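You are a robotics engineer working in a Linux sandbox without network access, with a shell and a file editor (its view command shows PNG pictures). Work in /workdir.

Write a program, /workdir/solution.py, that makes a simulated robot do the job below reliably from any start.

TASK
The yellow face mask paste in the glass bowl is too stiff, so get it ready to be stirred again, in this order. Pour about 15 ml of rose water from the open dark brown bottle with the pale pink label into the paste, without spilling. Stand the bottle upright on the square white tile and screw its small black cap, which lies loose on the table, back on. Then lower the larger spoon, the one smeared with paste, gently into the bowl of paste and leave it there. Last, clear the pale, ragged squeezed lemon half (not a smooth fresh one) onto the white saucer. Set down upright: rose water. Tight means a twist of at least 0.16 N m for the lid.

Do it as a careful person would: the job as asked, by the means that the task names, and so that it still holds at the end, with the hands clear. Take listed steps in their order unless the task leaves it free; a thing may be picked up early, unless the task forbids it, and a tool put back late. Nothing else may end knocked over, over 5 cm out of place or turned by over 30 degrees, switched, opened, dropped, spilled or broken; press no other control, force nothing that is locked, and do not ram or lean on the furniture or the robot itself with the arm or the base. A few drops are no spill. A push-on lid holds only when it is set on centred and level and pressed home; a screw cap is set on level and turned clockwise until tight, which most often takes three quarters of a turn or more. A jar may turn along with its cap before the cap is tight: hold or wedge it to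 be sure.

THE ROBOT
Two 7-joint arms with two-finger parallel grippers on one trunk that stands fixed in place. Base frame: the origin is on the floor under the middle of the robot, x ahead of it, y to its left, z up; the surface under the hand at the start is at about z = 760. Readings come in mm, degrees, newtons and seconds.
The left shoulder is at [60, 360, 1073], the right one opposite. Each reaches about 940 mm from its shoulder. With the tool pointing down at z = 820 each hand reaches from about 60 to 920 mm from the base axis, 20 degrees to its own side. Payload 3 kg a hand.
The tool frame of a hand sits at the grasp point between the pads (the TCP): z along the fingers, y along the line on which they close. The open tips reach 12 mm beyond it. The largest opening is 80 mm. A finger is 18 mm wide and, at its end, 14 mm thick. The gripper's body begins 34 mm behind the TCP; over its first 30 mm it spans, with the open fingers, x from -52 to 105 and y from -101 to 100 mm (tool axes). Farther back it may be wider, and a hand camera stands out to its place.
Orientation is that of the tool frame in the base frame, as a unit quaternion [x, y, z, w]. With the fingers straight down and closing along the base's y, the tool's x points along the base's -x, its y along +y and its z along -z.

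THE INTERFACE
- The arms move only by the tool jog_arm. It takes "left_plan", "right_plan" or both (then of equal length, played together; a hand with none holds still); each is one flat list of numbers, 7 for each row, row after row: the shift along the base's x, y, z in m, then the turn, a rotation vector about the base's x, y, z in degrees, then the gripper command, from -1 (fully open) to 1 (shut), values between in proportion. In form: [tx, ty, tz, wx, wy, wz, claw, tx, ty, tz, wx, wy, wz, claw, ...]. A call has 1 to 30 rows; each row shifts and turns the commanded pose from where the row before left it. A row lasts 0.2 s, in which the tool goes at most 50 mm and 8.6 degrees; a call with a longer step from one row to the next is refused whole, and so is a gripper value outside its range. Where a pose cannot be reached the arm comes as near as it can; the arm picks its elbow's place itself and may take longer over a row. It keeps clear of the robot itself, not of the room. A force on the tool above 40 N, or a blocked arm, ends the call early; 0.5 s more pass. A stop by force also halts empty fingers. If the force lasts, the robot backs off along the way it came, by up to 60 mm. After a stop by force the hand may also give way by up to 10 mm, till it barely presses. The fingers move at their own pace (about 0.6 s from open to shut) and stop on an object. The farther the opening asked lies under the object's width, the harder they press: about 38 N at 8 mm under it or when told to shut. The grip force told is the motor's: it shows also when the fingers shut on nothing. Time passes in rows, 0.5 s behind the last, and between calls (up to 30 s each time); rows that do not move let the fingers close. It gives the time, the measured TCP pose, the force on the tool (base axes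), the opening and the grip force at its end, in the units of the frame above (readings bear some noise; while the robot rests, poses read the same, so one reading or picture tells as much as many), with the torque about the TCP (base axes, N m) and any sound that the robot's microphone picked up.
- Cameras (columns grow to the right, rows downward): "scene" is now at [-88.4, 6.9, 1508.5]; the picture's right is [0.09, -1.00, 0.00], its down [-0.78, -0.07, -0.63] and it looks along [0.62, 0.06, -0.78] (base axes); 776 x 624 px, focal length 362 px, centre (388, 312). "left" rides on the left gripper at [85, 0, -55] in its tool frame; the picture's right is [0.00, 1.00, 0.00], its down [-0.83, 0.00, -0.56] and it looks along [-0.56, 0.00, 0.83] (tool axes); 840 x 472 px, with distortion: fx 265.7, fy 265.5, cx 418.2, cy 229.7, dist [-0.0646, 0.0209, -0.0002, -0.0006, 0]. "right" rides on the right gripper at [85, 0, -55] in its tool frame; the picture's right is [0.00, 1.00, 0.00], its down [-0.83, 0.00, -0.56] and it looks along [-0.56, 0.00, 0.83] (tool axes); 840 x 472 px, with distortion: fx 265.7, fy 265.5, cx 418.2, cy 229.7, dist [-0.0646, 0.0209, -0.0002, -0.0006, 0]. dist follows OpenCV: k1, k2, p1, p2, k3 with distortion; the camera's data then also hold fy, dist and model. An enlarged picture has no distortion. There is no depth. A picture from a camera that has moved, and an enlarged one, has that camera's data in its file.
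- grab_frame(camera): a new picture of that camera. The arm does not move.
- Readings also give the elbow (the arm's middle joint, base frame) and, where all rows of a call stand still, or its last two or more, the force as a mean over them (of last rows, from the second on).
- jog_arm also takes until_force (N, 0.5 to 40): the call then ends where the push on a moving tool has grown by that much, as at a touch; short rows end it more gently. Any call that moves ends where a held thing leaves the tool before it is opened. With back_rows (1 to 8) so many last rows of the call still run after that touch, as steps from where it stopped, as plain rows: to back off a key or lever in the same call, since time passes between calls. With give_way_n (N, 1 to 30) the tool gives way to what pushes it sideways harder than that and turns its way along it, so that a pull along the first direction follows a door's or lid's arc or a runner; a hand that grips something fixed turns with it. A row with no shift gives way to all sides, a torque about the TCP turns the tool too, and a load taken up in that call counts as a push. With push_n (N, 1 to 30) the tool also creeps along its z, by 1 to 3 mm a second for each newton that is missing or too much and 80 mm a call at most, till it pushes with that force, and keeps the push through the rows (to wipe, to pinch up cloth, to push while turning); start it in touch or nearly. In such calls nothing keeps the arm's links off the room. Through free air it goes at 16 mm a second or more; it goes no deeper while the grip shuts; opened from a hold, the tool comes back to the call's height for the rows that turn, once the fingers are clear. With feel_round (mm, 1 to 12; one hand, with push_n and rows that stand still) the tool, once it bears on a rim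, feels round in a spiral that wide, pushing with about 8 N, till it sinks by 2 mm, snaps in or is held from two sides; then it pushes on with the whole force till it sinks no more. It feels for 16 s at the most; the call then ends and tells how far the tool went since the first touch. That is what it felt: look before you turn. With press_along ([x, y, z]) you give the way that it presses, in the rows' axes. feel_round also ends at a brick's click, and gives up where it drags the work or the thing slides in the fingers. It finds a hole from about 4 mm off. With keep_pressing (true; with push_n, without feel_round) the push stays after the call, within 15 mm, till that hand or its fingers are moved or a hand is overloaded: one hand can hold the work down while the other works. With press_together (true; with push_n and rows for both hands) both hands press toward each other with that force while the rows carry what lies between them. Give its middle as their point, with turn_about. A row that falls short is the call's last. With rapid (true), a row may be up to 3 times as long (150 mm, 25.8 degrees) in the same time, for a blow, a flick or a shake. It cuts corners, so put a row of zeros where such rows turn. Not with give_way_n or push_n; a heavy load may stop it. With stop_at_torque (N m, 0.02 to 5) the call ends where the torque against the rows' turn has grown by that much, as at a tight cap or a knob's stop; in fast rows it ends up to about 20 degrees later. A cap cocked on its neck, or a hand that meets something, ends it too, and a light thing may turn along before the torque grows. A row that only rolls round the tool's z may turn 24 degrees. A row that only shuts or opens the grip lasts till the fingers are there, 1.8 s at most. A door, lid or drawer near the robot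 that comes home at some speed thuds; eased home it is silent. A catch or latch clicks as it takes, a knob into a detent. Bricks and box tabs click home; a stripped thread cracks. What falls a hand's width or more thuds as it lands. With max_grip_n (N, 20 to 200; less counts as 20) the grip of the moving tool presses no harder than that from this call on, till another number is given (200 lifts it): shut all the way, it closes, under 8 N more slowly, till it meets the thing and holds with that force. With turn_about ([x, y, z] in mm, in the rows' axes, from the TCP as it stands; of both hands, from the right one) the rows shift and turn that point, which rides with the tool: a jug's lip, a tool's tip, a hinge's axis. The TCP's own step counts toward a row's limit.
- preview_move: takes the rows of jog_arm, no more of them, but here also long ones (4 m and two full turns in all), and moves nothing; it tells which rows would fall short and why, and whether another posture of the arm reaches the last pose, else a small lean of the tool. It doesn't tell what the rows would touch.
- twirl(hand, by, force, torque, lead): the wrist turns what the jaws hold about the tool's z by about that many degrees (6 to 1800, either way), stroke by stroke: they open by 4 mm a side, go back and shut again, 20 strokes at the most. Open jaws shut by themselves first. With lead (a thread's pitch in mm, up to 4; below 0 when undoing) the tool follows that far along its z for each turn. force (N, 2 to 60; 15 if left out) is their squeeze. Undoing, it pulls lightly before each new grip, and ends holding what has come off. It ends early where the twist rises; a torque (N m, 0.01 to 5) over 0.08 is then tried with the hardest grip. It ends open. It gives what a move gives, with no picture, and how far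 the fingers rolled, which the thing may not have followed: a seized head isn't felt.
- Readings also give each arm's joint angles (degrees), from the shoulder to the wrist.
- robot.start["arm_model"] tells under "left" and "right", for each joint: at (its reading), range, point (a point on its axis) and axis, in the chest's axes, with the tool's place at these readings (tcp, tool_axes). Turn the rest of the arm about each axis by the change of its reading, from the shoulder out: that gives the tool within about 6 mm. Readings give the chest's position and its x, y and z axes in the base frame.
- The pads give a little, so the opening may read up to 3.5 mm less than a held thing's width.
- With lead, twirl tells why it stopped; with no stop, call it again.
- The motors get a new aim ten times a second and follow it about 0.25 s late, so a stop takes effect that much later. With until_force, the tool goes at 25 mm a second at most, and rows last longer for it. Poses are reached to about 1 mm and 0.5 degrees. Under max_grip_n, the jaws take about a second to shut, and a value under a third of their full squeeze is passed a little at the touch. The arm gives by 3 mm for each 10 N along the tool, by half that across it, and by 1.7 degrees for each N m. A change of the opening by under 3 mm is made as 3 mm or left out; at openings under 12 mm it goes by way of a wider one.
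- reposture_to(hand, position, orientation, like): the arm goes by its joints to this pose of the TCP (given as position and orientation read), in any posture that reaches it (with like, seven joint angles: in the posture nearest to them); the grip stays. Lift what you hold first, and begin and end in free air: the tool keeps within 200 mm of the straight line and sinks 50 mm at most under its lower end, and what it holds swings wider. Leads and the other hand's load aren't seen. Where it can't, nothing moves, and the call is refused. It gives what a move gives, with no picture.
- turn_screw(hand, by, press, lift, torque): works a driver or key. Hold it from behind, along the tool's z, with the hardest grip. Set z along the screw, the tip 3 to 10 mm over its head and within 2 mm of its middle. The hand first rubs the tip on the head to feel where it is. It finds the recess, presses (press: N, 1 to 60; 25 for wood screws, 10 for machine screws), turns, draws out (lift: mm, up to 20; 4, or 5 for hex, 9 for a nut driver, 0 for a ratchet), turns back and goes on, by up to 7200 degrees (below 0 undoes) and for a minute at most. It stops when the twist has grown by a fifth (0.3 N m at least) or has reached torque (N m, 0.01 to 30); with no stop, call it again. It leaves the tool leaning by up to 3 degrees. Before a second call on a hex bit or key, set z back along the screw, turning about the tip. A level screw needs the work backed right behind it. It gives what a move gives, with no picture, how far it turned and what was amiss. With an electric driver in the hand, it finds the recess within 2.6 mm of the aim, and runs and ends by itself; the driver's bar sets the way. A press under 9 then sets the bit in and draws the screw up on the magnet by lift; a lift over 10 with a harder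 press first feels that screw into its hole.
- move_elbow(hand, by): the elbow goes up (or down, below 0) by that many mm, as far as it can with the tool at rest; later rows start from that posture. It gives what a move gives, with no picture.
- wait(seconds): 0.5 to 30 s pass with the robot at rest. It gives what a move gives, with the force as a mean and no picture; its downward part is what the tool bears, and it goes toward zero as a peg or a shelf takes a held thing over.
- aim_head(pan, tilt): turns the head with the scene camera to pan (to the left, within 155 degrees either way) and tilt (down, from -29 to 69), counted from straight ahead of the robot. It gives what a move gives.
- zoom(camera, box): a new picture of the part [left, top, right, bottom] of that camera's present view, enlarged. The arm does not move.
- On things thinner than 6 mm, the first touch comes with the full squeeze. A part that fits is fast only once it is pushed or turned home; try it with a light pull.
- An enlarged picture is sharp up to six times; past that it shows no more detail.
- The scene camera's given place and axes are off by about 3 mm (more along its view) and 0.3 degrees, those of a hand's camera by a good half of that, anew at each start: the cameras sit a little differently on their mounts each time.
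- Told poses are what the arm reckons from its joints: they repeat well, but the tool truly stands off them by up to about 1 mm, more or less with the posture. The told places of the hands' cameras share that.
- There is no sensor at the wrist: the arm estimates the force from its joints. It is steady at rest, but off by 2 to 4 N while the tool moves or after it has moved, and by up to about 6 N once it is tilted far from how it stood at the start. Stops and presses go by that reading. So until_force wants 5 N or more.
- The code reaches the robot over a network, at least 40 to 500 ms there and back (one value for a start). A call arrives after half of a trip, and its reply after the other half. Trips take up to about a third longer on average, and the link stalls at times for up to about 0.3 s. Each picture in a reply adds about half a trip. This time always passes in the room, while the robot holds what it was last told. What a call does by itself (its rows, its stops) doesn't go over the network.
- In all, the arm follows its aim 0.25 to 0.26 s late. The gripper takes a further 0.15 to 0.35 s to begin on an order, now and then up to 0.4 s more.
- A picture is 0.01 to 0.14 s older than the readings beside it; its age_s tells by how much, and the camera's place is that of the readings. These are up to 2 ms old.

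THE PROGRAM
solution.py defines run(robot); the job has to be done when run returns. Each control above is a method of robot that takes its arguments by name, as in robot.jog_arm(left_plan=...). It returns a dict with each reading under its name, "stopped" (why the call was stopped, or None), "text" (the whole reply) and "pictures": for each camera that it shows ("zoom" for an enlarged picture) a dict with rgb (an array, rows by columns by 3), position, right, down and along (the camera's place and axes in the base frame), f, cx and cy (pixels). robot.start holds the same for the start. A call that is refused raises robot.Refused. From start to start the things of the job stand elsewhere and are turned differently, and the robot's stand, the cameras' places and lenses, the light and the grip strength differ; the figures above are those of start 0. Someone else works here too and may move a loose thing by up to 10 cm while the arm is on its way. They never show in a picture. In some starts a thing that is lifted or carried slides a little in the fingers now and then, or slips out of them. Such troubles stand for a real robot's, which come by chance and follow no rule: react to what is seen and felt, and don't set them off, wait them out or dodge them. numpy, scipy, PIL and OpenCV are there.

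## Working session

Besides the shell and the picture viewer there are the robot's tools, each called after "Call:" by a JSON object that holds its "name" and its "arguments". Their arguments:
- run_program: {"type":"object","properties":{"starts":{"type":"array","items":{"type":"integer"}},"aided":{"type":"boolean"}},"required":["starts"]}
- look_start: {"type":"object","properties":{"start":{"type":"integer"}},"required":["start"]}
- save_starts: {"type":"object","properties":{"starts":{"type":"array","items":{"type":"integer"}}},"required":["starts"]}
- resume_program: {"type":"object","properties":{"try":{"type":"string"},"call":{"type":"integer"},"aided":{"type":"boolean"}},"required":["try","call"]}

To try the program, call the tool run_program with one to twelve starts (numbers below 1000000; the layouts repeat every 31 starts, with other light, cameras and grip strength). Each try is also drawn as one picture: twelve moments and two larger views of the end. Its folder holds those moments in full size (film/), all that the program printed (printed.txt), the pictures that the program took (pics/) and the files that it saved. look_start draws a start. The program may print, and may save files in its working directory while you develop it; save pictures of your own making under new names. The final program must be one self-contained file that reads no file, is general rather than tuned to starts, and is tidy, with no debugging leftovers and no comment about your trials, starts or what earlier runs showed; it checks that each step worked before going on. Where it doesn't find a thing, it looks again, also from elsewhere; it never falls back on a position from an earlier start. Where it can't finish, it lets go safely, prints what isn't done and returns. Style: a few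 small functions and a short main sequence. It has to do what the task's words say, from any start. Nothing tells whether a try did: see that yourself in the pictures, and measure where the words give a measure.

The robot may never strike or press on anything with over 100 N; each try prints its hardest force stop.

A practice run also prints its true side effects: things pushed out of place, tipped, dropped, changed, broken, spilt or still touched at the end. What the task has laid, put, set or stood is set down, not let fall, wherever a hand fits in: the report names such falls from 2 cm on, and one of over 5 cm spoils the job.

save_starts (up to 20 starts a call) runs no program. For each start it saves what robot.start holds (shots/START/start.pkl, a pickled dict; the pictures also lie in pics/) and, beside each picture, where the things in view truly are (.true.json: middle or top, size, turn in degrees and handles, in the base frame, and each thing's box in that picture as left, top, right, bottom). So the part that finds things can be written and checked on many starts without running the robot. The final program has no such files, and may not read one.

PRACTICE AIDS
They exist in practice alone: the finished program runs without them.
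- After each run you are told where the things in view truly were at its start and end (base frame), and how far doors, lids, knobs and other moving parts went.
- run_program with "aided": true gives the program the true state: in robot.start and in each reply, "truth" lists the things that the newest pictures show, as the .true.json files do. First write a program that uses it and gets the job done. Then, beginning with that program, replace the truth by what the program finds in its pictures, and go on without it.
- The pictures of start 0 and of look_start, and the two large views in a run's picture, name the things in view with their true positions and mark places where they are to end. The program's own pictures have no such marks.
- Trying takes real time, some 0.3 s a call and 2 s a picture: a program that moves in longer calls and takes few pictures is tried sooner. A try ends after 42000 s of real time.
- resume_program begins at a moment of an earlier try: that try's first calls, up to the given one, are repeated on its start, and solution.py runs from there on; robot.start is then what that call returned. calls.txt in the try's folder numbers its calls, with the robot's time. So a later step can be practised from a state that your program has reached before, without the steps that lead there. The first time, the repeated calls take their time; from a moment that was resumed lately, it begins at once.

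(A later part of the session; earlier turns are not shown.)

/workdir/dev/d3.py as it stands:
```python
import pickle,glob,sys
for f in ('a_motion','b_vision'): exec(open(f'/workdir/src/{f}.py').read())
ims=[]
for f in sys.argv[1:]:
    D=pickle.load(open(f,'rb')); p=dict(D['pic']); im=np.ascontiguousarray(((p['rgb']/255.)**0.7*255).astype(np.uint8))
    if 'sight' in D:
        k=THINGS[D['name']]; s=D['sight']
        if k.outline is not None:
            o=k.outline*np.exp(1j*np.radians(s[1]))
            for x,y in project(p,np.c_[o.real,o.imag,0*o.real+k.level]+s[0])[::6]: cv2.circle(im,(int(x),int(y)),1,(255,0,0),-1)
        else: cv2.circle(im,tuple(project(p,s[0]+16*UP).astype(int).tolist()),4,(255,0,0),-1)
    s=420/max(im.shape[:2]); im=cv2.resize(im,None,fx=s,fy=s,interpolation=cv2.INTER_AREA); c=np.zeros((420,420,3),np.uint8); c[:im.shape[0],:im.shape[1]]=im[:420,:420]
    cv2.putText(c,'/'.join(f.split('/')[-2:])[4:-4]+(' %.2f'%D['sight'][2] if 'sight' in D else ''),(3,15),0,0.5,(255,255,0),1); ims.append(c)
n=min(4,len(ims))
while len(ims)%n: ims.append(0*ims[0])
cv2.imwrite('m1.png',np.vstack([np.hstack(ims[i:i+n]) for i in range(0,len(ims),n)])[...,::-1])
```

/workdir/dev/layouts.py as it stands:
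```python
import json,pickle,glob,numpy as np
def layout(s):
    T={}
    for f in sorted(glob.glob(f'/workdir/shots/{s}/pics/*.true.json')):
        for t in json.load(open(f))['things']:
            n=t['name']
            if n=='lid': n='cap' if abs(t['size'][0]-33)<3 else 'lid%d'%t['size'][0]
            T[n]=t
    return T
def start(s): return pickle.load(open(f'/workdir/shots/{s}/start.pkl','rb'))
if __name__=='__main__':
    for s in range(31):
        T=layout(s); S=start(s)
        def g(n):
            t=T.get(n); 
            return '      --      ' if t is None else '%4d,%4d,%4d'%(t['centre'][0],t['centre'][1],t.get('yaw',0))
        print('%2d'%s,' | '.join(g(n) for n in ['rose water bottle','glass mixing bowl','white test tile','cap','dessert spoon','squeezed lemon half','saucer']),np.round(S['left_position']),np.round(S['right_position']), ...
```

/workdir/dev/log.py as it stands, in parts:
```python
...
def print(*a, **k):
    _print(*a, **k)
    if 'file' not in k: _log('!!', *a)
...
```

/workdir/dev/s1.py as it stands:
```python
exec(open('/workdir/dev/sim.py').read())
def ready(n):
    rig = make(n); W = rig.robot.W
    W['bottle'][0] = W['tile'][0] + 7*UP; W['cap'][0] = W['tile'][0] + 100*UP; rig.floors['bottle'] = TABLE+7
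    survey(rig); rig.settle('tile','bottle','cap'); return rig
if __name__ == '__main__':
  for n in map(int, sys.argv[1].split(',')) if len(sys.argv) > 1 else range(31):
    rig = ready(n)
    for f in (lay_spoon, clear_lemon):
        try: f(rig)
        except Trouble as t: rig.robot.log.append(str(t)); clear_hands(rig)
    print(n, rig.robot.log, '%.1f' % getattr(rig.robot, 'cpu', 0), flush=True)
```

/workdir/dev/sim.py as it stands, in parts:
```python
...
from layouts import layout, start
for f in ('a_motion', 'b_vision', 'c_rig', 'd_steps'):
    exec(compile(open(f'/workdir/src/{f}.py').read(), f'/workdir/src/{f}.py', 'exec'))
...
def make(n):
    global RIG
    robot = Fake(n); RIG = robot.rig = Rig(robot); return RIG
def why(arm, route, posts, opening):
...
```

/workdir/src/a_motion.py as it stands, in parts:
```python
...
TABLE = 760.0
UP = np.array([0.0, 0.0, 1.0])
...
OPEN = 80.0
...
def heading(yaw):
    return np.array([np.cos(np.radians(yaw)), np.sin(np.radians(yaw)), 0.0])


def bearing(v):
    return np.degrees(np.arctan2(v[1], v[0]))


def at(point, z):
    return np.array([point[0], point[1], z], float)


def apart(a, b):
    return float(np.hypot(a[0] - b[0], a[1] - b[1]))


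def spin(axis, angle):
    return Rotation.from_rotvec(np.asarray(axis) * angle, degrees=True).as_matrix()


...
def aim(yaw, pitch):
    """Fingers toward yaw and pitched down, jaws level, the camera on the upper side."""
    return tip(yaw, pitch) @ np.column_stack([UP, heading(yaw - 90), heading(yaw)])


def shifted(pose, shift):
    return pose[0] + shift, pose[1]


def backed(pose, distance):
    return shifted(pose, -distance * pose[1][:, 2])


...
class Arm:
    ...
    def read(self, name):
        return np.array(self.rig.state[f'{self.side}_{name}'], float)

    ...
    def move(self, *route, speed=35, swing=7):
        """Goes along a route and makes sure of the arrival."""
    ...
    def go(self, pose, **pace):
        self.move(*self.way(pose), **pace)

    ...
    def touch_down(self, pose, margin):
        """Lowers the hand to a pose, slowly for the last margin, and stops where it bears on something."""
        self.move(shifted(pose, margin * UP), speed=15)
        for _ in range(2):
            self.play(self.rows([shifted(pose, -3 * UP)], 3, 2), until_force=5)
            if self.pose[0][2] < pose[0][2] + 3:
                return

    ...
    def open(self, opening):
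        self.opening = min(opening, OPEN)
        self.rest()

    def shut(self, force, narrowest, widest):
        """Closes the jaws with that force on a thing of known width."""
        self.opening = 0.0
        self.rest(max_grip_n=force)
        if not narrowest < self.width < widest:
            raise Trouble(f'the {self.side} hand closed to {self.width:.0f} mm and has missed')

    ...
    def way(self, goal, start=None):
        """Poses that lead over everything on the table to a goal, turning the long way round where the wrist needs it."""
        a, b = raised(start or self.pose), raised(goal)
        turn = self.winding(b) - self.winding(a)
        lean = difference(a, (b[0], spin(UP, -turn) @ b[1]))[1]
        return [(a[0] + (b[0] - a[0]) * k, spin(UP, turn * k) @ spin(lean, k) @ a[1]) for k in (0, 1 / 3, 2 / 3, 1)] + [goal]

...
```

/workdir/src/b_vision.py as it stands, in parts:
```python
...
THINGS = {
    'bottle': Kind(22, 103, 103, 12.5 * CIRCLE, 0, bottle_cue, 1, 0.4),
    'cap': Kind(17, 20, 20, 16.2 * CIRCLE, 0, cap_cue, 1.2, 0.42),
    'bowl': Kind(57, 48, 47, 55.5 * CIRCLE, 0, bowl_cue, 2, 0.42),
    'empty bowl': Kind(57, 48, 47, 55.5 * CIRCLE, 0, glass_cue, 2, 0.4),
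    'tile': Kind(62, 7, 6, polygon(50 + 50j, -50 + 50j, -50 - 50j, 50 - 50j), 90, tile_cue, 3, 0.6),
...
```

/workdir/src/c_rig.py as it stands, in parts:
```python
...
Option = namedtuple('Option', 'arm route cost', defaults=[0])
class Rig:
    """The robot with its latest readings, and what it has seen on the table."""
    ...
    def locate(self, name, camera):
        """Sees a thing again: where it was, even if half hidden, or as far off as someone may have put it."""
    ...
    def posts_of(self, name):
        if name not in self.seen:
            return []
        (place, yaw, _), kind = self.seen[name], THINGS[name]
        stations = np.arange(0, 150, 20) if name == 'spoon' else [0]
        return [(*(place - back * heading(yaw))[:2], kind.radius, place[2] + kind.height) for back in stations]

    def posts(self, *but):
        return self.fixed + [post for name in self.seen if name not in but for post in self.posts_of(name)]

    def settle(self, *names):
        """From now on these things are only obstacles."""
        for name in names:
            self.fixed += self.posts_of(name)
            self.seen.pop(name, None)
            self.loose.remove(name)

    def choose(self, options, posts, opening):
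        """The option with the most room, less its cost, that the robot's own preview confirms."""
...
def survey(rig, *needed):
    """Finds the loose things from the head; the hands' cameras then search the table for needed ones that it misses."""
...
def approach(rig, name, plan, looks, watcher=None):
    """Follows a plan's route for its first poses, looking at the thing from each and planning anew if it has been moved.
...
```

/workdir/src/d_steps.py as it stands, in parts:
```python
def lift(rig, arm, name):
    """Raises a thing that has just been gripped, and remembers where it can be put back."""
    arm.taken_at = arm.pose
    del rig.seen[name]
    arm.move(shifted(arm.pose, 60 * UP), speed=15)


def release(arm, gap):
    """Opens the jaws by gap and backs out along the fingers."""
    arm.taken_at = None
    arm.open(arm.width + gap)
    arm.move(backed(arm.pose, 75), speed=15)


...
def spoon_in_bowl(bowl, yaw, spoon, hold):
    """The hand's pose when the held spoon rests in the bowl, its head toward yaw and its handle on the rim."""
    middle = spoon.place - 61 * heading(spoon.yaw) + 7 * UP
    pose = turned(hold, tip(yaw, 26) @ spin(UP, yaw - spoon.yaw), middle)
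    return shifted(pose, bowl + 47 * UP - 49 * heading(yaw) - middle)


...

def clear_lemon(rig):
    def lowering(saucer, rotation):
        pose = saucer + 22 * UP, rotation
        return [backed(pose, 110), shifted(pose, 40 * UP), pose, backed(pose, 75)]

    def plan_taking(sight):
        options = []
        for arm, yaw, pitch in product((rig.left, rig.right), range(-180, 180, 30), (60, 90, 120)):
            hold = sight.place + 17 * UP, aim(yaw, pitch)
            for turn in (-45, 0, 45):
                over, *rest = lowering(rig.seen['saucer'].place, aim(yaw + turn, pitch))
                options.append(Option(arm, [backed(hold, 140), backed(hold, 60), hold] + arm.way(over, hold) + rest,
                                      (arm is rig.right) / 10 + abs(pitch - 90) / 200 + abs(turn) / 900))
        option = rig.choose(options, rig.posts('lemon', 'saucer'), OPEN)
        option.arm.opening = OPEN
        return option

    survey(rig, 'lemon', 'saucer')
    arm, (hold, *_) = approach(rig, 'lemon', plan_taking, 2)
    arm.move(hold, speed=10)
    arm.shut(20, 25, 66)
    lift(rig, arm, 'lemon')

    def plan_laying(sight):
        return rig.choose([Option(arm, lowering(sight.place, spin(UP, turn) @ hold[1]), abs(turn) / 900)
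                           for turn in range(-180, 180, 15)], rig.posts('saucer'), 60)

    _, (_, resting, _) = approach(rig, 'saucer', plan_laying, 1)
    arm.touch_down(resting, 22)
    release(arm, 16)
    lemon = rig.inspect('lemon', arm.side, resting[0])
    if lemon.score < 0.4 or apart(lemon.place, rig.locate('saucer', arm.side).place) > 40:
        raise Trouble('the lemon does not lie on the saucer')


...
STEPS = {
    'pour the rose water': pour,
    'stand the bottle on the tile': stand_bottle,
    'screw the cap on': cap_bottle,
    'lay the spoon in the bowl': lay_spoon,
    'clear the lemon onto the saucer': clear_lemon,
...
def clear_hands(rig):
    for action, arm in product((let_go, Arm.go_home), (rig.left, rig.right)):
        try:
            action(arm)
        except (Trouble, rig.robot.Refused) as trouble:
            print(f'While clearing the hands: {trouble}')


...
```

View /workdir/m1.png

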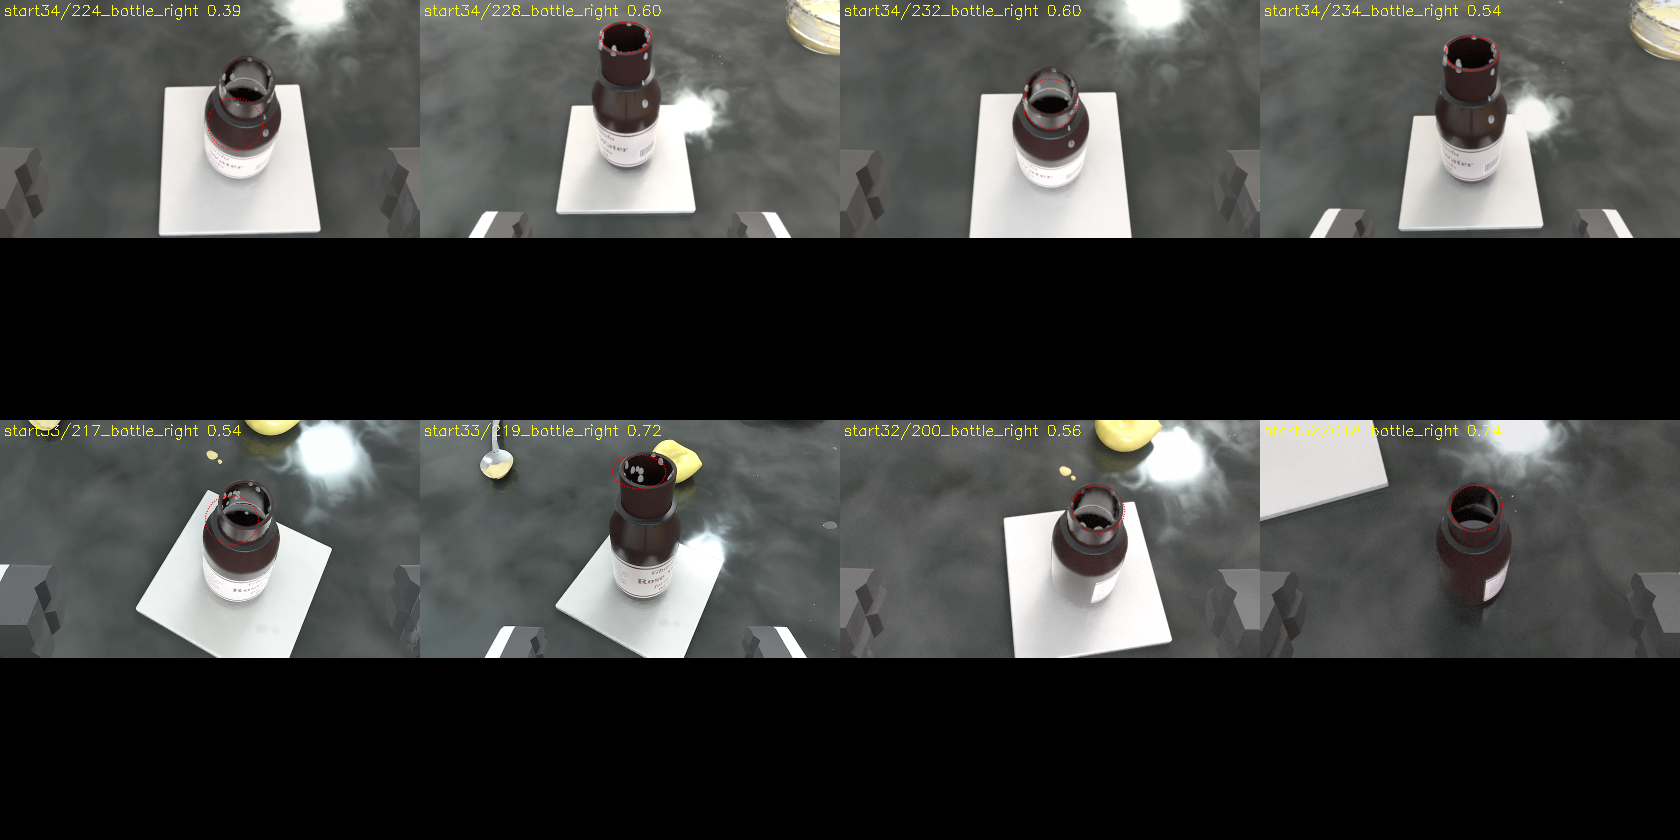

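```bash
cd /workdir && cat dev/x4.py | head -60; python dev/d3.py $(ls runs/*/*lemon_left.pkl runs/*/lemon_held.pkl runs/*/lemon_topz.pkl runs/*/lz_lemon.pkl runs/*/lemon_over.pkl 2>/dev/null) runs/022_start32/013_lemon_scene.pkl && echo ok
```

```text
def run(robot):
    g=Rig(robot); L,R=g.left,g.right
    def rep(tag,a,n):
        t=g.truth(n); o=g.state; b=g.truth('glass mixing bowl')
        print(tag,'t',o['t'],a.pose[0],a.read('wrist_force'),a.width,t and [t.get(k) for k in ('centre','yaw','tilt','top_z')],b and (b['centre'],b['tilt'],round(apart(b['centre'],t['centre']),1)))
    g.pic('left')
    for back,z in ((45,807),(49,808),(53,808),(57,810)):
        t=g.truth('dessert spoon'); c=np.array(t['centre']); Bw=np.array(g.truth('glass mixing bowl')['centre'])
        P=turned(L.pose,tip(-30,26)@spin(UP,-30-t['yaw'])@tip(t['yaw'],-t['tilt']),c); P=shifted(P,at(Bw,z)-back*heading(-30)-c)
        L.move(shifted(P,15*UP),speed=15); L.move(P,speed=4); rep(f'back {back}',L,'dessert spoon')
        L.open(24); g.call('wait',seconds=2); rep('   open',L,'dessert spoon')
        if back<57: L.shut(25); L.move(shifted(L.pose,20*UP),speed=8); rep('   again',L,'dessert spoon')
    L.move(shifted(L.pose,100*UP),speed=15); g.call('wait',seconds=10); rep('left',L,'dessert spoon')
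    M=np.array([568,25,777.]); S=np.array([776,176,770.])
    G=(M,aim(150,100)); L.opening=80
    L.move(*L.transit(L.pose,backed(G,120))); q=g.pic('left','lemon_top'); g.pic('left','lemon_topz',box_round(q,M,50))
    L.move(shifted(G,40*UP)); L.move(G,speed=8,until_force=6); L.shut(20); rep('grip',L,'squeezed lemon half'); g.pic('left','lemon_held')
    L.move(shifted(G,70*UP),speed=15); rep('up',L,'squeezed lemon half')
    P=(at(S,777),aim(170,100))
    L.move(shifted(P,70*UP),speed=25); g.pic('left','lemon_over'); L.move(shifted(P,20*UP),speed=15); L.move(shifted(P,-2*UP),speed=3,until_force=5); rep('down',L,'squeezed lemon half')
    L.open(); rep('open',L,'squeezed lemon half'); L.move(shifted(P,100*UP),speed=15); g.pic('left','lemon_left'); rep('left',L,'squeezed lemon half')
    L.move(*L.transit(L.pose,L.home)); p=g.pic('scene'); g.pic('scene','end',box_round(p,(700,0,770),300))
ok
```

View /workdir/m1.png

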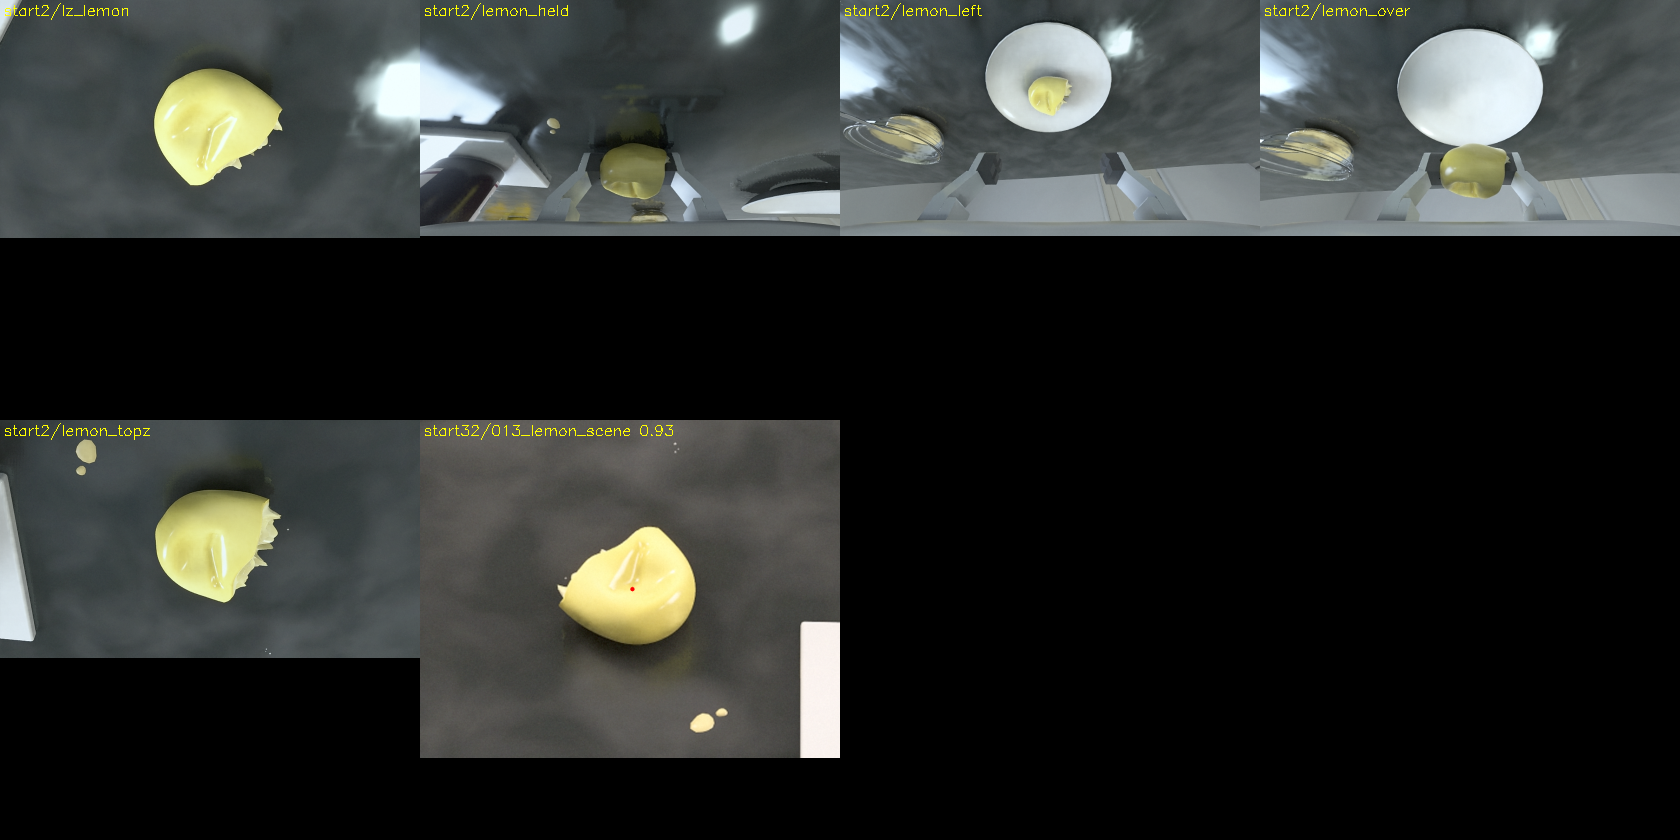

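```bash
cd /workdir && cat > dev/edit.py <<'EOF'
A, B, C, D = ('/workdir/src/%s.py' % n for n in ('a_motion', 'b_vision', 'c_rig', 'd_steps'))
def sub(path, old, new):
    s = open(path).read(); assert s.count(old) == 1, (path, old, s.count(old)); open(path, 'w').write(s.replace(old, new))
def swap(path, a, b, new):
    s = open(path).read(); i = s.index(a); j = s.index(b, i) if b else len(s); open(path, 'w').write(s[:i] + new + s[j:])
EOF
python - <<'EOF'
exec(open('/workdir/dev/edit.py').read())
swap(D, 'def clear_lemon', '    arm.touch_down(resting, 22)', '''def clear_lemon(rig):
    stances = [aim(yaw, pitch) for yaw in range(-180, 180, 15) for pitch in (48, 55, 65, 80)]

    def plan_laying(sight, arms, upward):
        options = []
        for arm, rotation in product(arms, stances):
            pose = at(sight.place - 20 * rotation[:, 2], TABLE + 22), rotation
            options.append(Option(arm, [backed(pose, 110), shifted(pose, 40 * UP), pose, backed(pose, 75)], np.linalg.norm(rotation[2] - upward)))
        return rig.choose(options, rig.posts('lemon', 'saucer'), 66)

    def plan_taking(sight):
        arm, route, _ = plan_laying(rig.seen['saucer'], (rig.left, rig.right), aim(0, 80)[2])
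        holds, laying = [(sight.place + 17 * UP, rotation) for rotation in stances], route[0]
        arm.opening = OPEN
        return rig.choose([Option(arm, [backed(hold, 140), backed(hold, 60), hold, *arm.way(laying, hold)], np.linalg.norm(hold[1][2] - laying[1][2]))
                           for hold in holds], rig.posts('lemon'), OPEN)

    survey(rig, 'lemon', 'saucer')
    arm, (hold, *_) = approach(rig, 'lemon', plan_taking, 2)
    arm.move(hold, speed=10)
    arm.shut(20, 25, 66)
    lift(rig, arm, 'lemon')
    _, (_, resting, _) = approach(rig, 'saucer', lambda sight: plan_laying(sight, [arm], hold[1][2]), 1)
''')
EOF
time python dev/s1.py 4,13,23,26,28,0,7,16,22| sed 's/lay_spoon.plan_//g; s/clear_lemon.plan_/L/g'
```

```text
4 ['taking:l1.00', 'laying:l0.99', 'Llaying:l0.42', 'Ltaking:l1.00', 'Llaying:l0.37'] 2.5
13 ['taking:l1.00', 'laying:l1.00', 'Llaying:l0.59', 'Ltaking:NONE', 'there is no free way for the hand'] 2.5
23 ['taking:r1.00', 'laying:r0.98', 'Llaying:l1.00', 'Ltaking:l1.00', 'Llaying:l0.89'] 2.4
26 ['taking:l0.87', 'laying:l0.90', 'REPOSTURE left', 'Llaying:l1.00', 'Ltaking:l1.00', 'Llaying:l1.00'] 2.6
28 ['taking:r1.00', 'laying:r0.99', 'REPOSTURE right', 'Llaying:l0.28', 'Ltaking:l1.00', 'Llaying:l0.17'] 2.5
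0 ['taking:r0.59', 'laying:r0.59', 'Llaying:l1.00', 'Ltaking:l1.00', 'Llaying:l1.00'] 2.4
7 ['taking:r0.72', 'laying:r0.72', 'REPOSTURE right', 'Llaying:l1.00', 'Ltaking:l1.00', 'Llaying:l1.00'] 2.4
16 ['taking:r1.00', 'laying:r0.99', 'Llaying:l1.00', 'Ltaking:l1.00', 'Llaying:l1.00'] 2.4
22 ['taking:r1.00', 'laying:r1.00', 'Llaying:l1.00', 'Ltaking:l1.00', 'Llaying:l1.00'] 2.4
real	0m38.342s
user	0m34.751s
sys	0m2.988s
```

```bash
cd /workdir && sed -n '/^def spoon_in_bowl/,/^def clear_lemon/p' src/d_steps.py
```

```text
def spoon_in_bowl(bowl, yaw, spoon, hold):
    """The hand's pose when the held spoon rests in the bowl, its head toward yaw and its handle on the rim."""
    middle = spoon.place - 61 * heading(spoon.yaw) + 7 * UP
    pose = turned(hold, tip(yaw, 26) @ spin(UP, yaw - spoon.yaw), middle)
    return shifted(pose, bowl + 47 * UP - 49 * heading(yaw) - middle)


def lay_spoon(rig):
    def lowering(bowl, yaw, spoon, hold):
        pose = spoon_in_bowl(bowl, yaw, spoon, hold)
        return [shifted(pose, 70 * UP), pose, backed(pose, 75)]

    def plan_taking(sight):
        options = []
        for arm, pitch, flip in product((rig.left, rig.right), (45, 52, 60, 80, 100, 115), (0, 180)):
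            hold = sight.place - 96 * heading(sight.yaw) + 15 * UP, aim(sight.yaw, pitch) @ spin(UP, flip)
            taking = [backed(shifted(hold, 30 * heading(sight.yaw)), 125), shifted(hold, 40 * UP), hold]
            for yaw in range(-180, 180, 20):
                over, *rest = lowering(rig.seen['bowl'].place, yaw, sight, hold)
                options.append(Option(arm, taking + arm.way(over, hold) + rest, abs(pitch - 75) / 150))
        option = rig.choose(options, rig.posts('spoon'), 36)
        option.arm.opening = 44
        return option

    survey(rig, 'spoon', 'bowl')
    rig.left.go(shifted(rig.left.home, (-80, 220, 30)))
    arm, (above, hold, *_) = approach(rig, 'spoon', plan_taking, 1)
    arm.move(above, speed=25)
    arm.move(hold, speed=8)
    arm.shut(25, 5, 14)
    spoon = rig.seen['spoon']
    lift(rig, arm, 'spoon')

    def plan_laying(sight):
        return rig.choose([Option(arm, lowering(sight.place, yaw, spoon, hold)) for yaw in range(-180, 180, 10)], rig.posts(), 26)

    _, (resting, _) = approach(rig, 'bowl', plan_laying, 1)
    arm.move(shifted(resting, 25 * UP), speed=12)
    arm.move(resting, speed=4)
    release(arm, 17)
    rig.fixed.append((*resting[0][:2], 55, TABLE + 85))
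    rig.settle('spoon', 'bowl')


def clear_lemon(rig):
```

```bash
cd /workdir && python - <<'EOF'
exec(open('/workdir/dev/edit.py').read())
swap(D, 'def lay_spoon', 'def clear_lemon', '''def spoon_layings(rig, arm, spoon, hold, step):
    """Ways to lower the spoon into the bowl, at a cost where its handle would be in the way of the lemon."""
    bowl, later = rig.seen['bowl'].place, rig.posts_of('lemon') + rig.posts_of('saucer')
    for yaw in range(-180, 180, step):
        pose = spoon_in_bowl(bowl, yaw, spoon, hold)
        crowding = sum(max(0, 1.5 - apart(bowl - 120 * heading(yaw), post) / 90) for post in later)
        yield Option(arm, [shifted(pose, 70 * UP), pose, backed(pose, 75)], crowding)


def lay_spoon(rig):
    def plan_taking(sight):
        options = []
        for arm, pitch, flip in product((rig.left, rig.right), (45, 52, 60, 80, 100, 115), (0, 180)):
            hold = sight.place - 96 * heading(sight.yaw) + 15 * UP, aim(sight.yaw, pitch) @ spin(UP, flip)
            taking = [backed(shifted(hold, 30 * heading(sight.yaw)), 125), shifted(hold, 40 * UP), hold]
            options += [Option(arm, taking + arm.way(route[0], hold) + route[1:], cost + abs(pitch - 75) / 150)
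                        for _, route, cost in spoon_layings(rig, arm, sight, hold, 20)]
        option = rig.choose(options, rig.posts('spoon'), 36)
        option.arm.opening = 44
        return option

    survey(rig, 'spoon', 'bowl')
    rig.left.go(shifted(rig.left.home, (-80, 220, 30)))
    arm, (above, hold, *_) = approach(rig, 'spoon', plan_taking, 1)
    arm.move(above, speed=25)
    arm.move(hold, speed=8)
    arm.shut(25, 5, 14)
    spoon = rig.seen['spoon']
    lift(rig, arm, 'spoon')
    _, (resting, _) = approach(rig, 'bowl', lambda _: rig.choose(list(spoon_layings(rig, arm, spoon, hold, 10)), rig.posts(), 26), 1)
    arm.move(shifted(resting, 25 * UP), speed=12)
    arm.move(resting, speed=4)
    release(arm, 17)
    bowl = rig.locate('bowl', arm.side).place
    rig.fixed += [(*(bowl + k * (resting[0] - bowl))[:2], 18, TABLE + 60 * k) for k in (1, 1.3, 1.6)]
    rig.settle('spoon', 'bowl')


''')
EOF
cat >> dev/sim.py <<'EOF'
def find_ring(rig, guess, radii):
    return np.array(guess, float) if len(radii) == 2 else np.array(guess, float) - 0 * UP
def liquid_depth(picture, mouth): return RIG.robot.depth
_tb = tilt_bottle
def tilt_bottle(rig, mouth, angle):
    _tb(rig, mouth, angle); o = rig.robot.last; rig.robot.log.append('yaw%.0f' % bearing(o.route[0][1][:, 2])); rig.robot.depth = (angle - 53.5) * 2.3
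def stroke_(rig, start, angle, f=stroke):
    f(rig, start, angle); rig.robot.W['cap'][0] = rig.robot.W['bottle'][0] + 90 * UP; return 0.3
stroke = stroke_
EOF
cat > dev/s5.py <<'EOF'
exec(open('/workdir/dev/sim.py').read())
seed = int(sys.argv[2]) if len(sys.argv) > 2 else 0
for n in map(int, sys.argv[1].split(',')) if len(sys.argv) > 1 and sys.argv[1] != 'all' else range(31):
    rig = make(n); rig.robot.depth = 62; W = rig.robot.W; moved = ''
    if seed:
        rng = np.random.default_rng(seed * 100 + n)
        for name in rng.choice(['bottle', 'bowl', 'tile', 'spoon', 'lemon', 'saucer', 'cap'], 3, replace=False):
            for _ in range(50):
                p = W[name][0] + rng.uniform(40, 100) * heading(rng.uniform(0, 360))
                mine = [p - b * heading(W[name][1]) for b in (range(0, 150, 20) if name == 'spoon' else [0])]
                rest = [(q - b * heading(y), THINGS[k].radius) for k, (q, y) in W.items() if k != name for b in (range(0, 150, 20) if k == 'spoon' else [0])] + [(c, c[2]) for c in rig.robot.clutter]
                if all(apart(m, q) > r + THINGS[name].radius + 35 for m in mine for q, r in rest) and 300 < p[0] < 900 and np.hypot(*p[:2]) < max(920, np.hypot(*W[name][0][:2])): W[name][0] = p; moved += ' %s%s' % (name, p[:2].round()); break
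    for f in STEPS.values():
        try: f(rig)
        except Trouble as t: rig.robot.log.append('!!' + str(t)); clear_hands(rig)
    short = [l.replace('lay_spoon.', 'S').replace('clear_lemon.', 'L').replace('plan_', '').replace('grip_bottle.plan', 'gb').replace('tilt_bottle.plan', 'tilt').replace('stand_bottle.plan', 'stand').replace('take_cap.plan', 'cap').replace('<lambda>', 'lay') for l in rig.robot.log if not l.endswith('1.00') and not l.endswith('0.99')]
    print(n, *short, moved, flush=True)
EOF
(python dev/s5.py 0,1,2,3,4,5,6,7,8,9,10,11,12,13,14,15 > /tmp/a.txt 2>&1 &) ; python dev/s5.py 16,17,18,19,20,21,22,23,24,25,26,27,28,29,30 > /tmp/b.txt 2>&1; sleep 12; cat /tmp/a.txt /tmp/b.txt
```

```text
0 watch:l0.97 yaw90 watch:l0.97 yaw90 watch:l0.97 cap:l0.86 Staking:r0.59 Slay:r0.59 
1 tilt:r0.56 yaw80 tilt:r0.56 yaw80 cap:l0.86 Staking:r0.59 Slay:r0.59 
2 tilt:r0.54 yaw70 tilt:r0.56 yaw80 cap:l0.86 REPOSTURE right 
3 yaw100 yaw100 cap:l0.86 
4 tilt:r0.69 yaw90 tilt:r0.63 yaw90 cap:l0.86 REPOSTURE left Llaying:l0.56 Llaying:l0.46 
5 tilt:r0.56 yaw80 tilt:r0.56 yaw80 cap:l0.86 
6 yaw90 yaw100 cap:l0.86 Staking:r0.89 
While clearing the hands: the left hand fell short of its aim
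While clearing the hands: the left hand fell short of its aim
While clearing the hands: the left hand fell short of its aim
7 tilt:r0.46 yaw70 tilt:r0.40 yaw70 cap:l0.86 !!the left hand fell short of its aim !!the left hand fell short of its aim !!the left hand fell short of its aim 
8 tilt:r0.56 yaw80 tilt:r0.56 yaw80 cap:l0.86 cap_bottle:NONE !!there is no free way for the hand REPOSTURE right 
9 tilt:r0.56 yaw70 tilt:r0.56 yaw70 cap:l0.86 cap_bottle:NONE !!there is no free way for the hand Staking:l0.60 Slay:l0.66 REPOSTURE left 
10 gb:r0.12 tilt:NONE !!there is no free way for the hand gb:r0.12 watch:NONE !!there is no free way for the hand cap:l0.86 gb:NONE !!there is no free way for the hand 
11 yaw100 yaw100 cap:l0.86 Slay:l0.98 
While clearing the hands: the left hand fell short of its aim
While clearing the hands: the left hand fell short of its aim
While clearing the hands: the left hand fell short of its aim
While clearing the hands: the left hand fell short of its aim
While clearing the hands: the left hand fell short of its aim
While clearing the hands: the left hand fell short of its aim
12 tilt:r0.56 yaw80 tilt:r0.56 yaw80 cap:l0.86 !!the left hand fell short of its aim !!the left hand fell short of its aim !!the left hand fell short of its aim 
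13 yaw120 yaw120 stand:NONE !!there is no free way for the hand cap:l0.86 
While clearing the hands: the left hand fell short of its aim
While clearing the hands: the left hand fell short of its aim
While clearing the hands: the left hand fell short of its aim
While clearing the hands: the left hand fell short of its aim
While clearing the hands: the left hand fell short of its aim
While clearing the hands: the left hand fell short of its aim
16 tilt:r0.56 yaw80 tilt:r0.56 yaw80 cap:l0.86 !!the left hand fell short of its aim !!the left hand fell short of its aim !!the left hand fell short of its aim 
17 tilt:r0.56 yaw80 tilt:r0.56 yaw80 cap:l0.86 Staking:r0.90 
18 tilt:NONE !!there is no free way for the hand watch:NONE !!there is no free way for the hand cap:l0.86 gb:r0.35 
19 yaw100 yaw100 cap:l0.86 Staking:r0.98 
While clearing the hands: the left hand fell short of its aim
While clearing the hands: the left hand fell short of its aim
While clearing the hands: the left hand fell short of its aim
20 yaw100 yaw100 cap:l0.86 !!the left hand fell short of its aim !!the left hand fell short of its aim !!the left hand fell short of its aim 
21 tilt:r0.97 yaw110 yaw110 cap:l0.86 
While clearing the hands: the right hand fell short of its aim
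While clearing the hands: the right hand fell short of its aim
While clearing the hands: the right hand fell short of its aim
22 tilt:NONE !!there is no free way for the hand stand:r-0.00 !!the right hand fell short of its aim !!the right hand fell short of its aim !!the right hand fell short of its aim 
While clearing the hands: the left hand fell short of its aim
While clearing the hands: the left hand fell short of its aim
While clearing the hands: the left hand fell short of its aim
23 watch:l0.89 tilt:NONE !!there is no free way for the hand cap:l0.86 !!the left hand fell short of its aim !!the left hand fell short of its aim !!the left hand fell short of its aim 
24 watch:l0.06 tilt:r0.56 yaw70 watch:l0.06 tilt:r0.56 yaw70 watch:l0.06 cap:l0.86 REPOSTURE left REPOSTURE right 
25 tilt:r0.91 yaw110 yaw110 cap:l0.86 
While clearing the hands: the left hand fell short of its aim
While clearing the hands: the left hand fell short of its aim
While clearing the hands: the left hand fell short of its aim
While clearing the hands: the left hand fell short of its aim
While clearing the hands: the left hand fell short of its aim
While clearing the hands: the left hand fell short of its aim
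26 tilt:NONE !!there is no free way for the hand cap:l0.86 !!the left hand fell short of its aim !!the left hand fell short of its aim !!the left hand fell short of its aim 
27 tilt:r0.98 yaw100 yaw100 cap:l0.86 
While clearing the hands: the left hand fell short of its aim
While clearing the hands: the left hand fell short of its aim
While clearing the hands: the left hand fell short of its aim
28 watch:l0.87 tilt:NONE !!there is no free way for the hand watch:NONE !!there is no free way for the hand cap:l0.86 !!the left hand fell short of its aim !!the left hand fell short of its aim !!the left hand fell short of its aim 
29 yaw100 yaw100 cap:l0.86 
30 yaw100 yaw100 cap:l0.86 
```

```bash
cd /workdir && cat > dev/s6.py <<'EOF'
exec(open('/workdir/dev/sim.py').read())
import traceback, collections
def ch(self, options, posts, opening, *a, f=Rig.choose, **k):
    try: return f(self, options, posts, opening, *a, **k)
    except Trouble:
        W = [(why(o.arm, o.route, posts, opening), round(bearing(o.route[0][1][:, 2]))) for o in options[::max(1, len(options) // 36)]]
        print('   NONE', sys._getframe(1).f_code.co_qualname, 'L', self.left.pose[0], 'R', self.right.pose[0]); print('     ', ' '.join('%d:%s@%d' % (y, w[1], w[2]) for w, y in W)); raise
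Rig.choose = ch
for n in map(int, sys.argv[1].split(',')):
    rig = make(n); rig.robot.depth = 62; print(n, {k: v[0][:2] for k, v in rig.robot.W.items() if k in ('bottle', 'bowl', 'tile', 'cap')})
    try:
        for f in list(STEPS.values())[:3]: f(rig)
    except Trouble as t:
        print('   ', t, [f.name for f in traceback.extract_tb(t.__traceback__)][1:], np.degrees(rig.left.joints).round(), rig.left.pose[0], np.degrees(rig.right.joints).round())
EOF
python dev/s6.py 7,12,16,20,8,9,10,13,18,22,23,26,28
```

```text
7 {'bottle': array([ 657., -112.]), 'bowl': array([861., -74.]), 'tile': array([ 616., -224.]), 'cap': array([540., -40.])}
    the left hand fell short of its aim ['cap_bottle', 'take_cap', 'go_home', 'go', 'move'] [-52. -11.  52. 113. 164. -33. 119.] [ 565.3  405.6 1169.9] [ -4. -38.  -8. 147.  -5.  71. -33.]
12 {'bottle': array([ 718., -142.]), 'bowl': array([822., -74.]), 'tile': array([636., -45.]), 'cap': array([490.,  10.])}
    the left hand fell short of its aim ['cap_bottle', 'take_cap', 'go_home', 'go', 'move'] [-84. -16.  74. 107. 164. -33. 119.] [ 582.9  474.1 1203. ] [ -7. -38.  -6. 147.  -4.  71. -35.]
16 {'bottle': array([ 474., -230.]), 'bowl': array([827.,   1.]), 'tile': array([ 716., -187.]), 'cap': array([490.,  10.])}
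    the left hand fell short of its aim ['cap_bottle', 'take_cap', 'go_home', 'go', 'move'] [-82. -16.  73. 107. 164. -33. 119.] [ 582.1  468.2 1200.1] [ -5. -38.  -7. 147.  -5.  71. -34.]
20 {'bottle': array([591., 100.]), 'bowl': array([ 771., -102.]), 'tile': array([ 640., -284.]), 'cap': array([540., -40.])}
    the left hand fell short of its aim ['cap_bottle', 'take_cap', 'go_home', 'go', 'move'] [-52. -11.  52. 113. 164. -33. 119.] [ 565.3  404.1 1169.6] [ -3. -38.  -8. 147.  -5.  71. -33.]
8 {'bottle': array([589., -31.]), 'bowl': array([830., -14.]), 'tile': array([ 467., -246.]), 'cap': array([390.,  10.])}
   NONE cap_bottle L [ 400.  440. 1120.] R [ 467. -246.  817.]
      -30:miss@4 -20:j5@5 -10:j4@-3 0:j4@-3 10:j4@-3
    there is no free way for the hand ['cap_bottle', 'ch', '_ch', 'choose'] [ 12. -41. -21. 146. -14.  73. -25.] [ 400.  440. 1120.] [  3.  44.   5. 101.  14. 101.  12.]
9 {'bottle': array([557., -31.]), 'bowl': array([ 852., -106.]), 'tile': array([ 475., -225.]), 'cap': array([440., -40.])}
   NONE cap_bottle L [ 400.  440. 1120.] R [ 475. -225.  817.]
      -30:miss@4 -20:j5@4 -10:j4@-3 0:j4@-3 10:j4@-3
    there is no free way for the hand ['cap_bottle', 'ch', '_ch', 'choose'] [ -6. -38.  -7. 147.  -4.  71. -34.] [ 400.  440. 1120.] [  5.  45.   5.  99.  16. 102.  13.]
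10 {'bottle': array([ 789., -266.]), 'bowl': array([ 658., -287.]), 'tile': array([ 495., -322.]), 'cap': array([ 540., -140.])}
   NONE tilt_bottle.<locals>.plan L [ 642.2  -87.6 1060. ] R [ 789. -266.  870.]
      -70:other@-4 -30:other@-4 -40:other@-4 -50:other@-4 -10:other@-4 -20:other@-4 -30:other@-4 10:other@-4 0:other@-4 -10:other@-4 30:other@-4 20:other@-4 10:other@-4 50:other@-4 40:other@-4 30:other@-4 70:other@-4 60:other@-4 50:other@-4 90:other@-4 80:other@-4 70:other@-4 110:other@-4 100:other@-4 90:other@-4 130:other@-4 120:other@-4 110:other@-4 150:other@-4 140:other@-4 130:other@-4 170:other@-4 160:other@-4 150:other@-4 -170:other@-4 180:other@-4
    there is no free way for the hand ['pour', 'tilt_bottle', 'tilt_bottle', 'approach', 'plan', 'ch', '_ch', 'choose'] [ 35.  36.   4.  68.  -3.  76. -47.] [ 642.2  -87.6 1060. ] [ 17.  45.   1.  93. -92.  60. -46.]
13 {'bottle': array([ 655., -112.]), 'bowl': array([583., 106.]), 'tile': array([ 533., -128.]), 'cap': array([540.,  10.])}
   NONE stand_bottle.<locals>.plan L [ 539.4   71.9 1060. ] R [597.7  80.5 875. ]
      -50:other@-4 -40:other@-4 -30:other@-4 -20:other@-4 -10:other@-4 0:other@-4 10:other@-4 20:other@-4 30:other@-4 40:other@-4 50:other@-4 60:other@-4 70:other@-4 80:other@-4 90:other@-4 100:other@-4 110:other@-4 120:other@-4 130:other@-4 140:other@-4 150:other@-4 160:other@-4 170:other@-4 180:other@-4
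    there is no free way for the hand ['stand_bottle', 'approach', 'plan', 'ch', '_ch', 'choose'] [ 34.   3.  -3. 117.   0.  60. -61.] [ 539.4   71.9 1060. ] [18. 49.  9. 86. 65. 75. 48.]
18 {'bottle': array([691., -83.]), 'bowl': array([ 676., -238.]), 'tile': array([ 419., -311.]), 'cap': array([390., -90.])}
   NONE tilt_bottle.<locals>.plan L [ 651.1  -39.6 1060. ] R [691. -83. 870.]
      -70:other@-2 -30:other@-4 -40:other@-4 -50:other@-4 -10:miss@2 -20:other@-4 -30:other@-4 10:miss@-1 0:miss@2 -10:other@-4 30:miss@-2 20:miss@-2 10:miss@-1 50:miss@-3 40:miss@-2 30:miss@-2 70:other@-3 60:other@-3 50:miss@-3 90:other@-3 80:other@-3 70:other@-3 110:other@-3 100:other@-3 90:other@-3 130:other@-3 120:other@-3 110:other@-3 150:other@-3 140:other@-3 130:other@-3 170:other@-3 160:other@-3 150:other@-3 -170:other@-3 180:other@-3
    there is no free way for the hand ['pour', 'tilt_bottle', 'tilt_bottle', 'approach', 'plan', 'ch', '_ch', 'choose'] [ 27.  32.  10.  76.  -5.  73. -46.] [ 651.1  -39.6 1060. ] [  20.   34.   10.  112. -125.   48.  -33.]
22 {'bottle': array([514.,  -2.]), 'bowl': array([685., -81.]), 'tile': array([ 514., -295.]), 'cap': array([440., -40.])}
   NONE tilt_bottle.<locals>.plan L [ 689.6  118.9 1060. ] R [514.  -2. 870.]
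      -70:miss@-3 -30:miss@-3 -40:miss@-3 -50:miss@-3 -10:miss@-2 -20:miss@-3 -30:miss@-3 10:miss@-2 0:miss@-2 -10:miss@-2 30:miss@-1 20:miss@-1 10:miss@-2 50:miss@2 40:miss@2 30:miss@-1 70:miss@-3 60:miss@-3 50:miss@3 90:miss@-3 80:miss@-3 70:miss@-3 110:miss@-3 100:miss@-3 90:miss@-3 130:miss@-3 120:miss@-3 110:miss@-3 150:miss@-3 140:miss@-3 130:miss@-3 170:miss@-3 160:miss@-3 150:miss@-3 -170:miss@-3 180:miss@-3
    there is no free way for the hand ['pour', 'tilt_bottle', 'tilt_bottle', 'approach', 'plan', 'ch', '_ch', 'choose'] [ 18.  23.   3.  89.  -2.  68. -69.] [ 689.6  118.9 1060. ] [ 16.  22.  14. 133. 129.  47.  17.]
23 {'bottle': array([ 782., -244.]), 'bowl': array([ 890., -108.]), 'tile': array([ 577., -199.]), 'cap': array([540., -40.])}
   NONE tilt_bottle.<locals>.plan L [ 722.6    1.5 1060. ] R [ 782. -244.  870.]
      -70:miss@-3 -30:miss@-3 -40:miss@-3 -50:miss@-3 -10:miss@-3 -20:miss@-3 -30:miss@-3 10:miss@-3 0:miss@-3 -10:miss@-3 30:miss@-3 20:miss@-3 10:miss@-3 50:miss@2 40:miss@-3 30:miss@-3 70:miss@2 60:miss@2 50:miss@3 90:miss@-1 80:stretch@0 70:stretch@4 110:miss@-2 100:miss@-1 90:miss@-1 130:miss@-2 120:miss@-2 110:miss@-2 150:miss@-2 140:miss@-2 130:miss@-2 170:miss@-3 160:miss@-2 150:miss@-2 -170:miss@-3 180:miss@-3
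    there is no free way for the hand ['pour', 'tilt_bottle', 'tilt_bottle', 'approach', 'plan', 'ch', '_ch', 'choose'] [28. 42.  1. 58. -1. 80. -5.] [ 722.6    1.5 1060. ] [-5. 46.  4. 92. 85. 60. 46.]
26 {'bottle': array([ 638., -123.]), 'bowl': array([852.,  36.]), 'tile': array([ 540., -251.]), 'cap': array([490.,  10.])}
   NONE tilt_bottle.<locals>.plan L [ 789.5  226.  1060. ] R [ 638. -123.  870.]
      -70:miss@-3 -30:miss@-3 -40:miss@-3 -50:miss@-3 -10:miss@-3 -20:miss@-3 -30:miss@-3 10:miss@-3 0:miss@-3 -10:miss@-3 30:miss@-3 20:miss@-3 10:miss@-3 50:miss@-3 40:miss@-3 30:miss@-3 70:miss@2 60:miss@2 50:miss@-3 90:stretch@-1 80:miss@2 70:miss@3 110:miss@-1 100:miss@-1 90:miss@-1 130:stretch@-2 120:miss@-1 110:miss@-1 150:miss@-2 140:miss@-2 130:miss@-2 170:miss@-2 160:miss@-2 150:miss@-2 -170:miss@-2 180:miss@-2
    there is no free way for the hand ['pour', 'tilt_bottle', 'tilt_bottle', 'approach', 'plan', 'ch', '_ch', 'choose'] [ 16.  39.  -8.  64.   5.  78. -64.] [ 789.5  226.  1060. ] [  8.  29.   4. 121. 106.  54.  31.]
28 {'bottle': array([ 731., -128.]), 'bowl': array([ 826., -197.]), 'tile': array([ 479., -354.]), 'cap': array([ 490., -140.])}
   NONE tilt_bottle.<locals>.plan L [ 675.6  -65.2 1060. ] R [ 731. -128.  870.]
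      -70:other@-4 -30:other@-4 -40:other@-4 -50:other@-4 -10:other@-4 -20:other@-4 -30:other@-4 10:other@-4 0:other@-4 -10:other@-4 30:other@-4 20:other@-4 10:other@-4 50:other@-4 40:other@-4 30:other@-4 70:other@-4 60:other@-4 50:other@-4 90:other@-4 80:other@-4 70:other@-4 110:other@-4 100:other@-4 90:other@-4 130:other@-4 120:other@-4 110:other@-4 150:other@-4 140:other@-4 130:other@-4 170:other@-4 160:other@-4 150:other@-4 -170:other@-4 180:other@-4
    there is no free way for the hand ['pour', 'tilt_bottle', 'tilt_bottle', 'approach', 'plan', 'ch', '_ch', 'choose'] [30. 41.  7. 61. -5. 79. -5.] [ 675.6  -65.2 1060. ] [  20.   38.    7.  106. -116.   49.  -37.]
```

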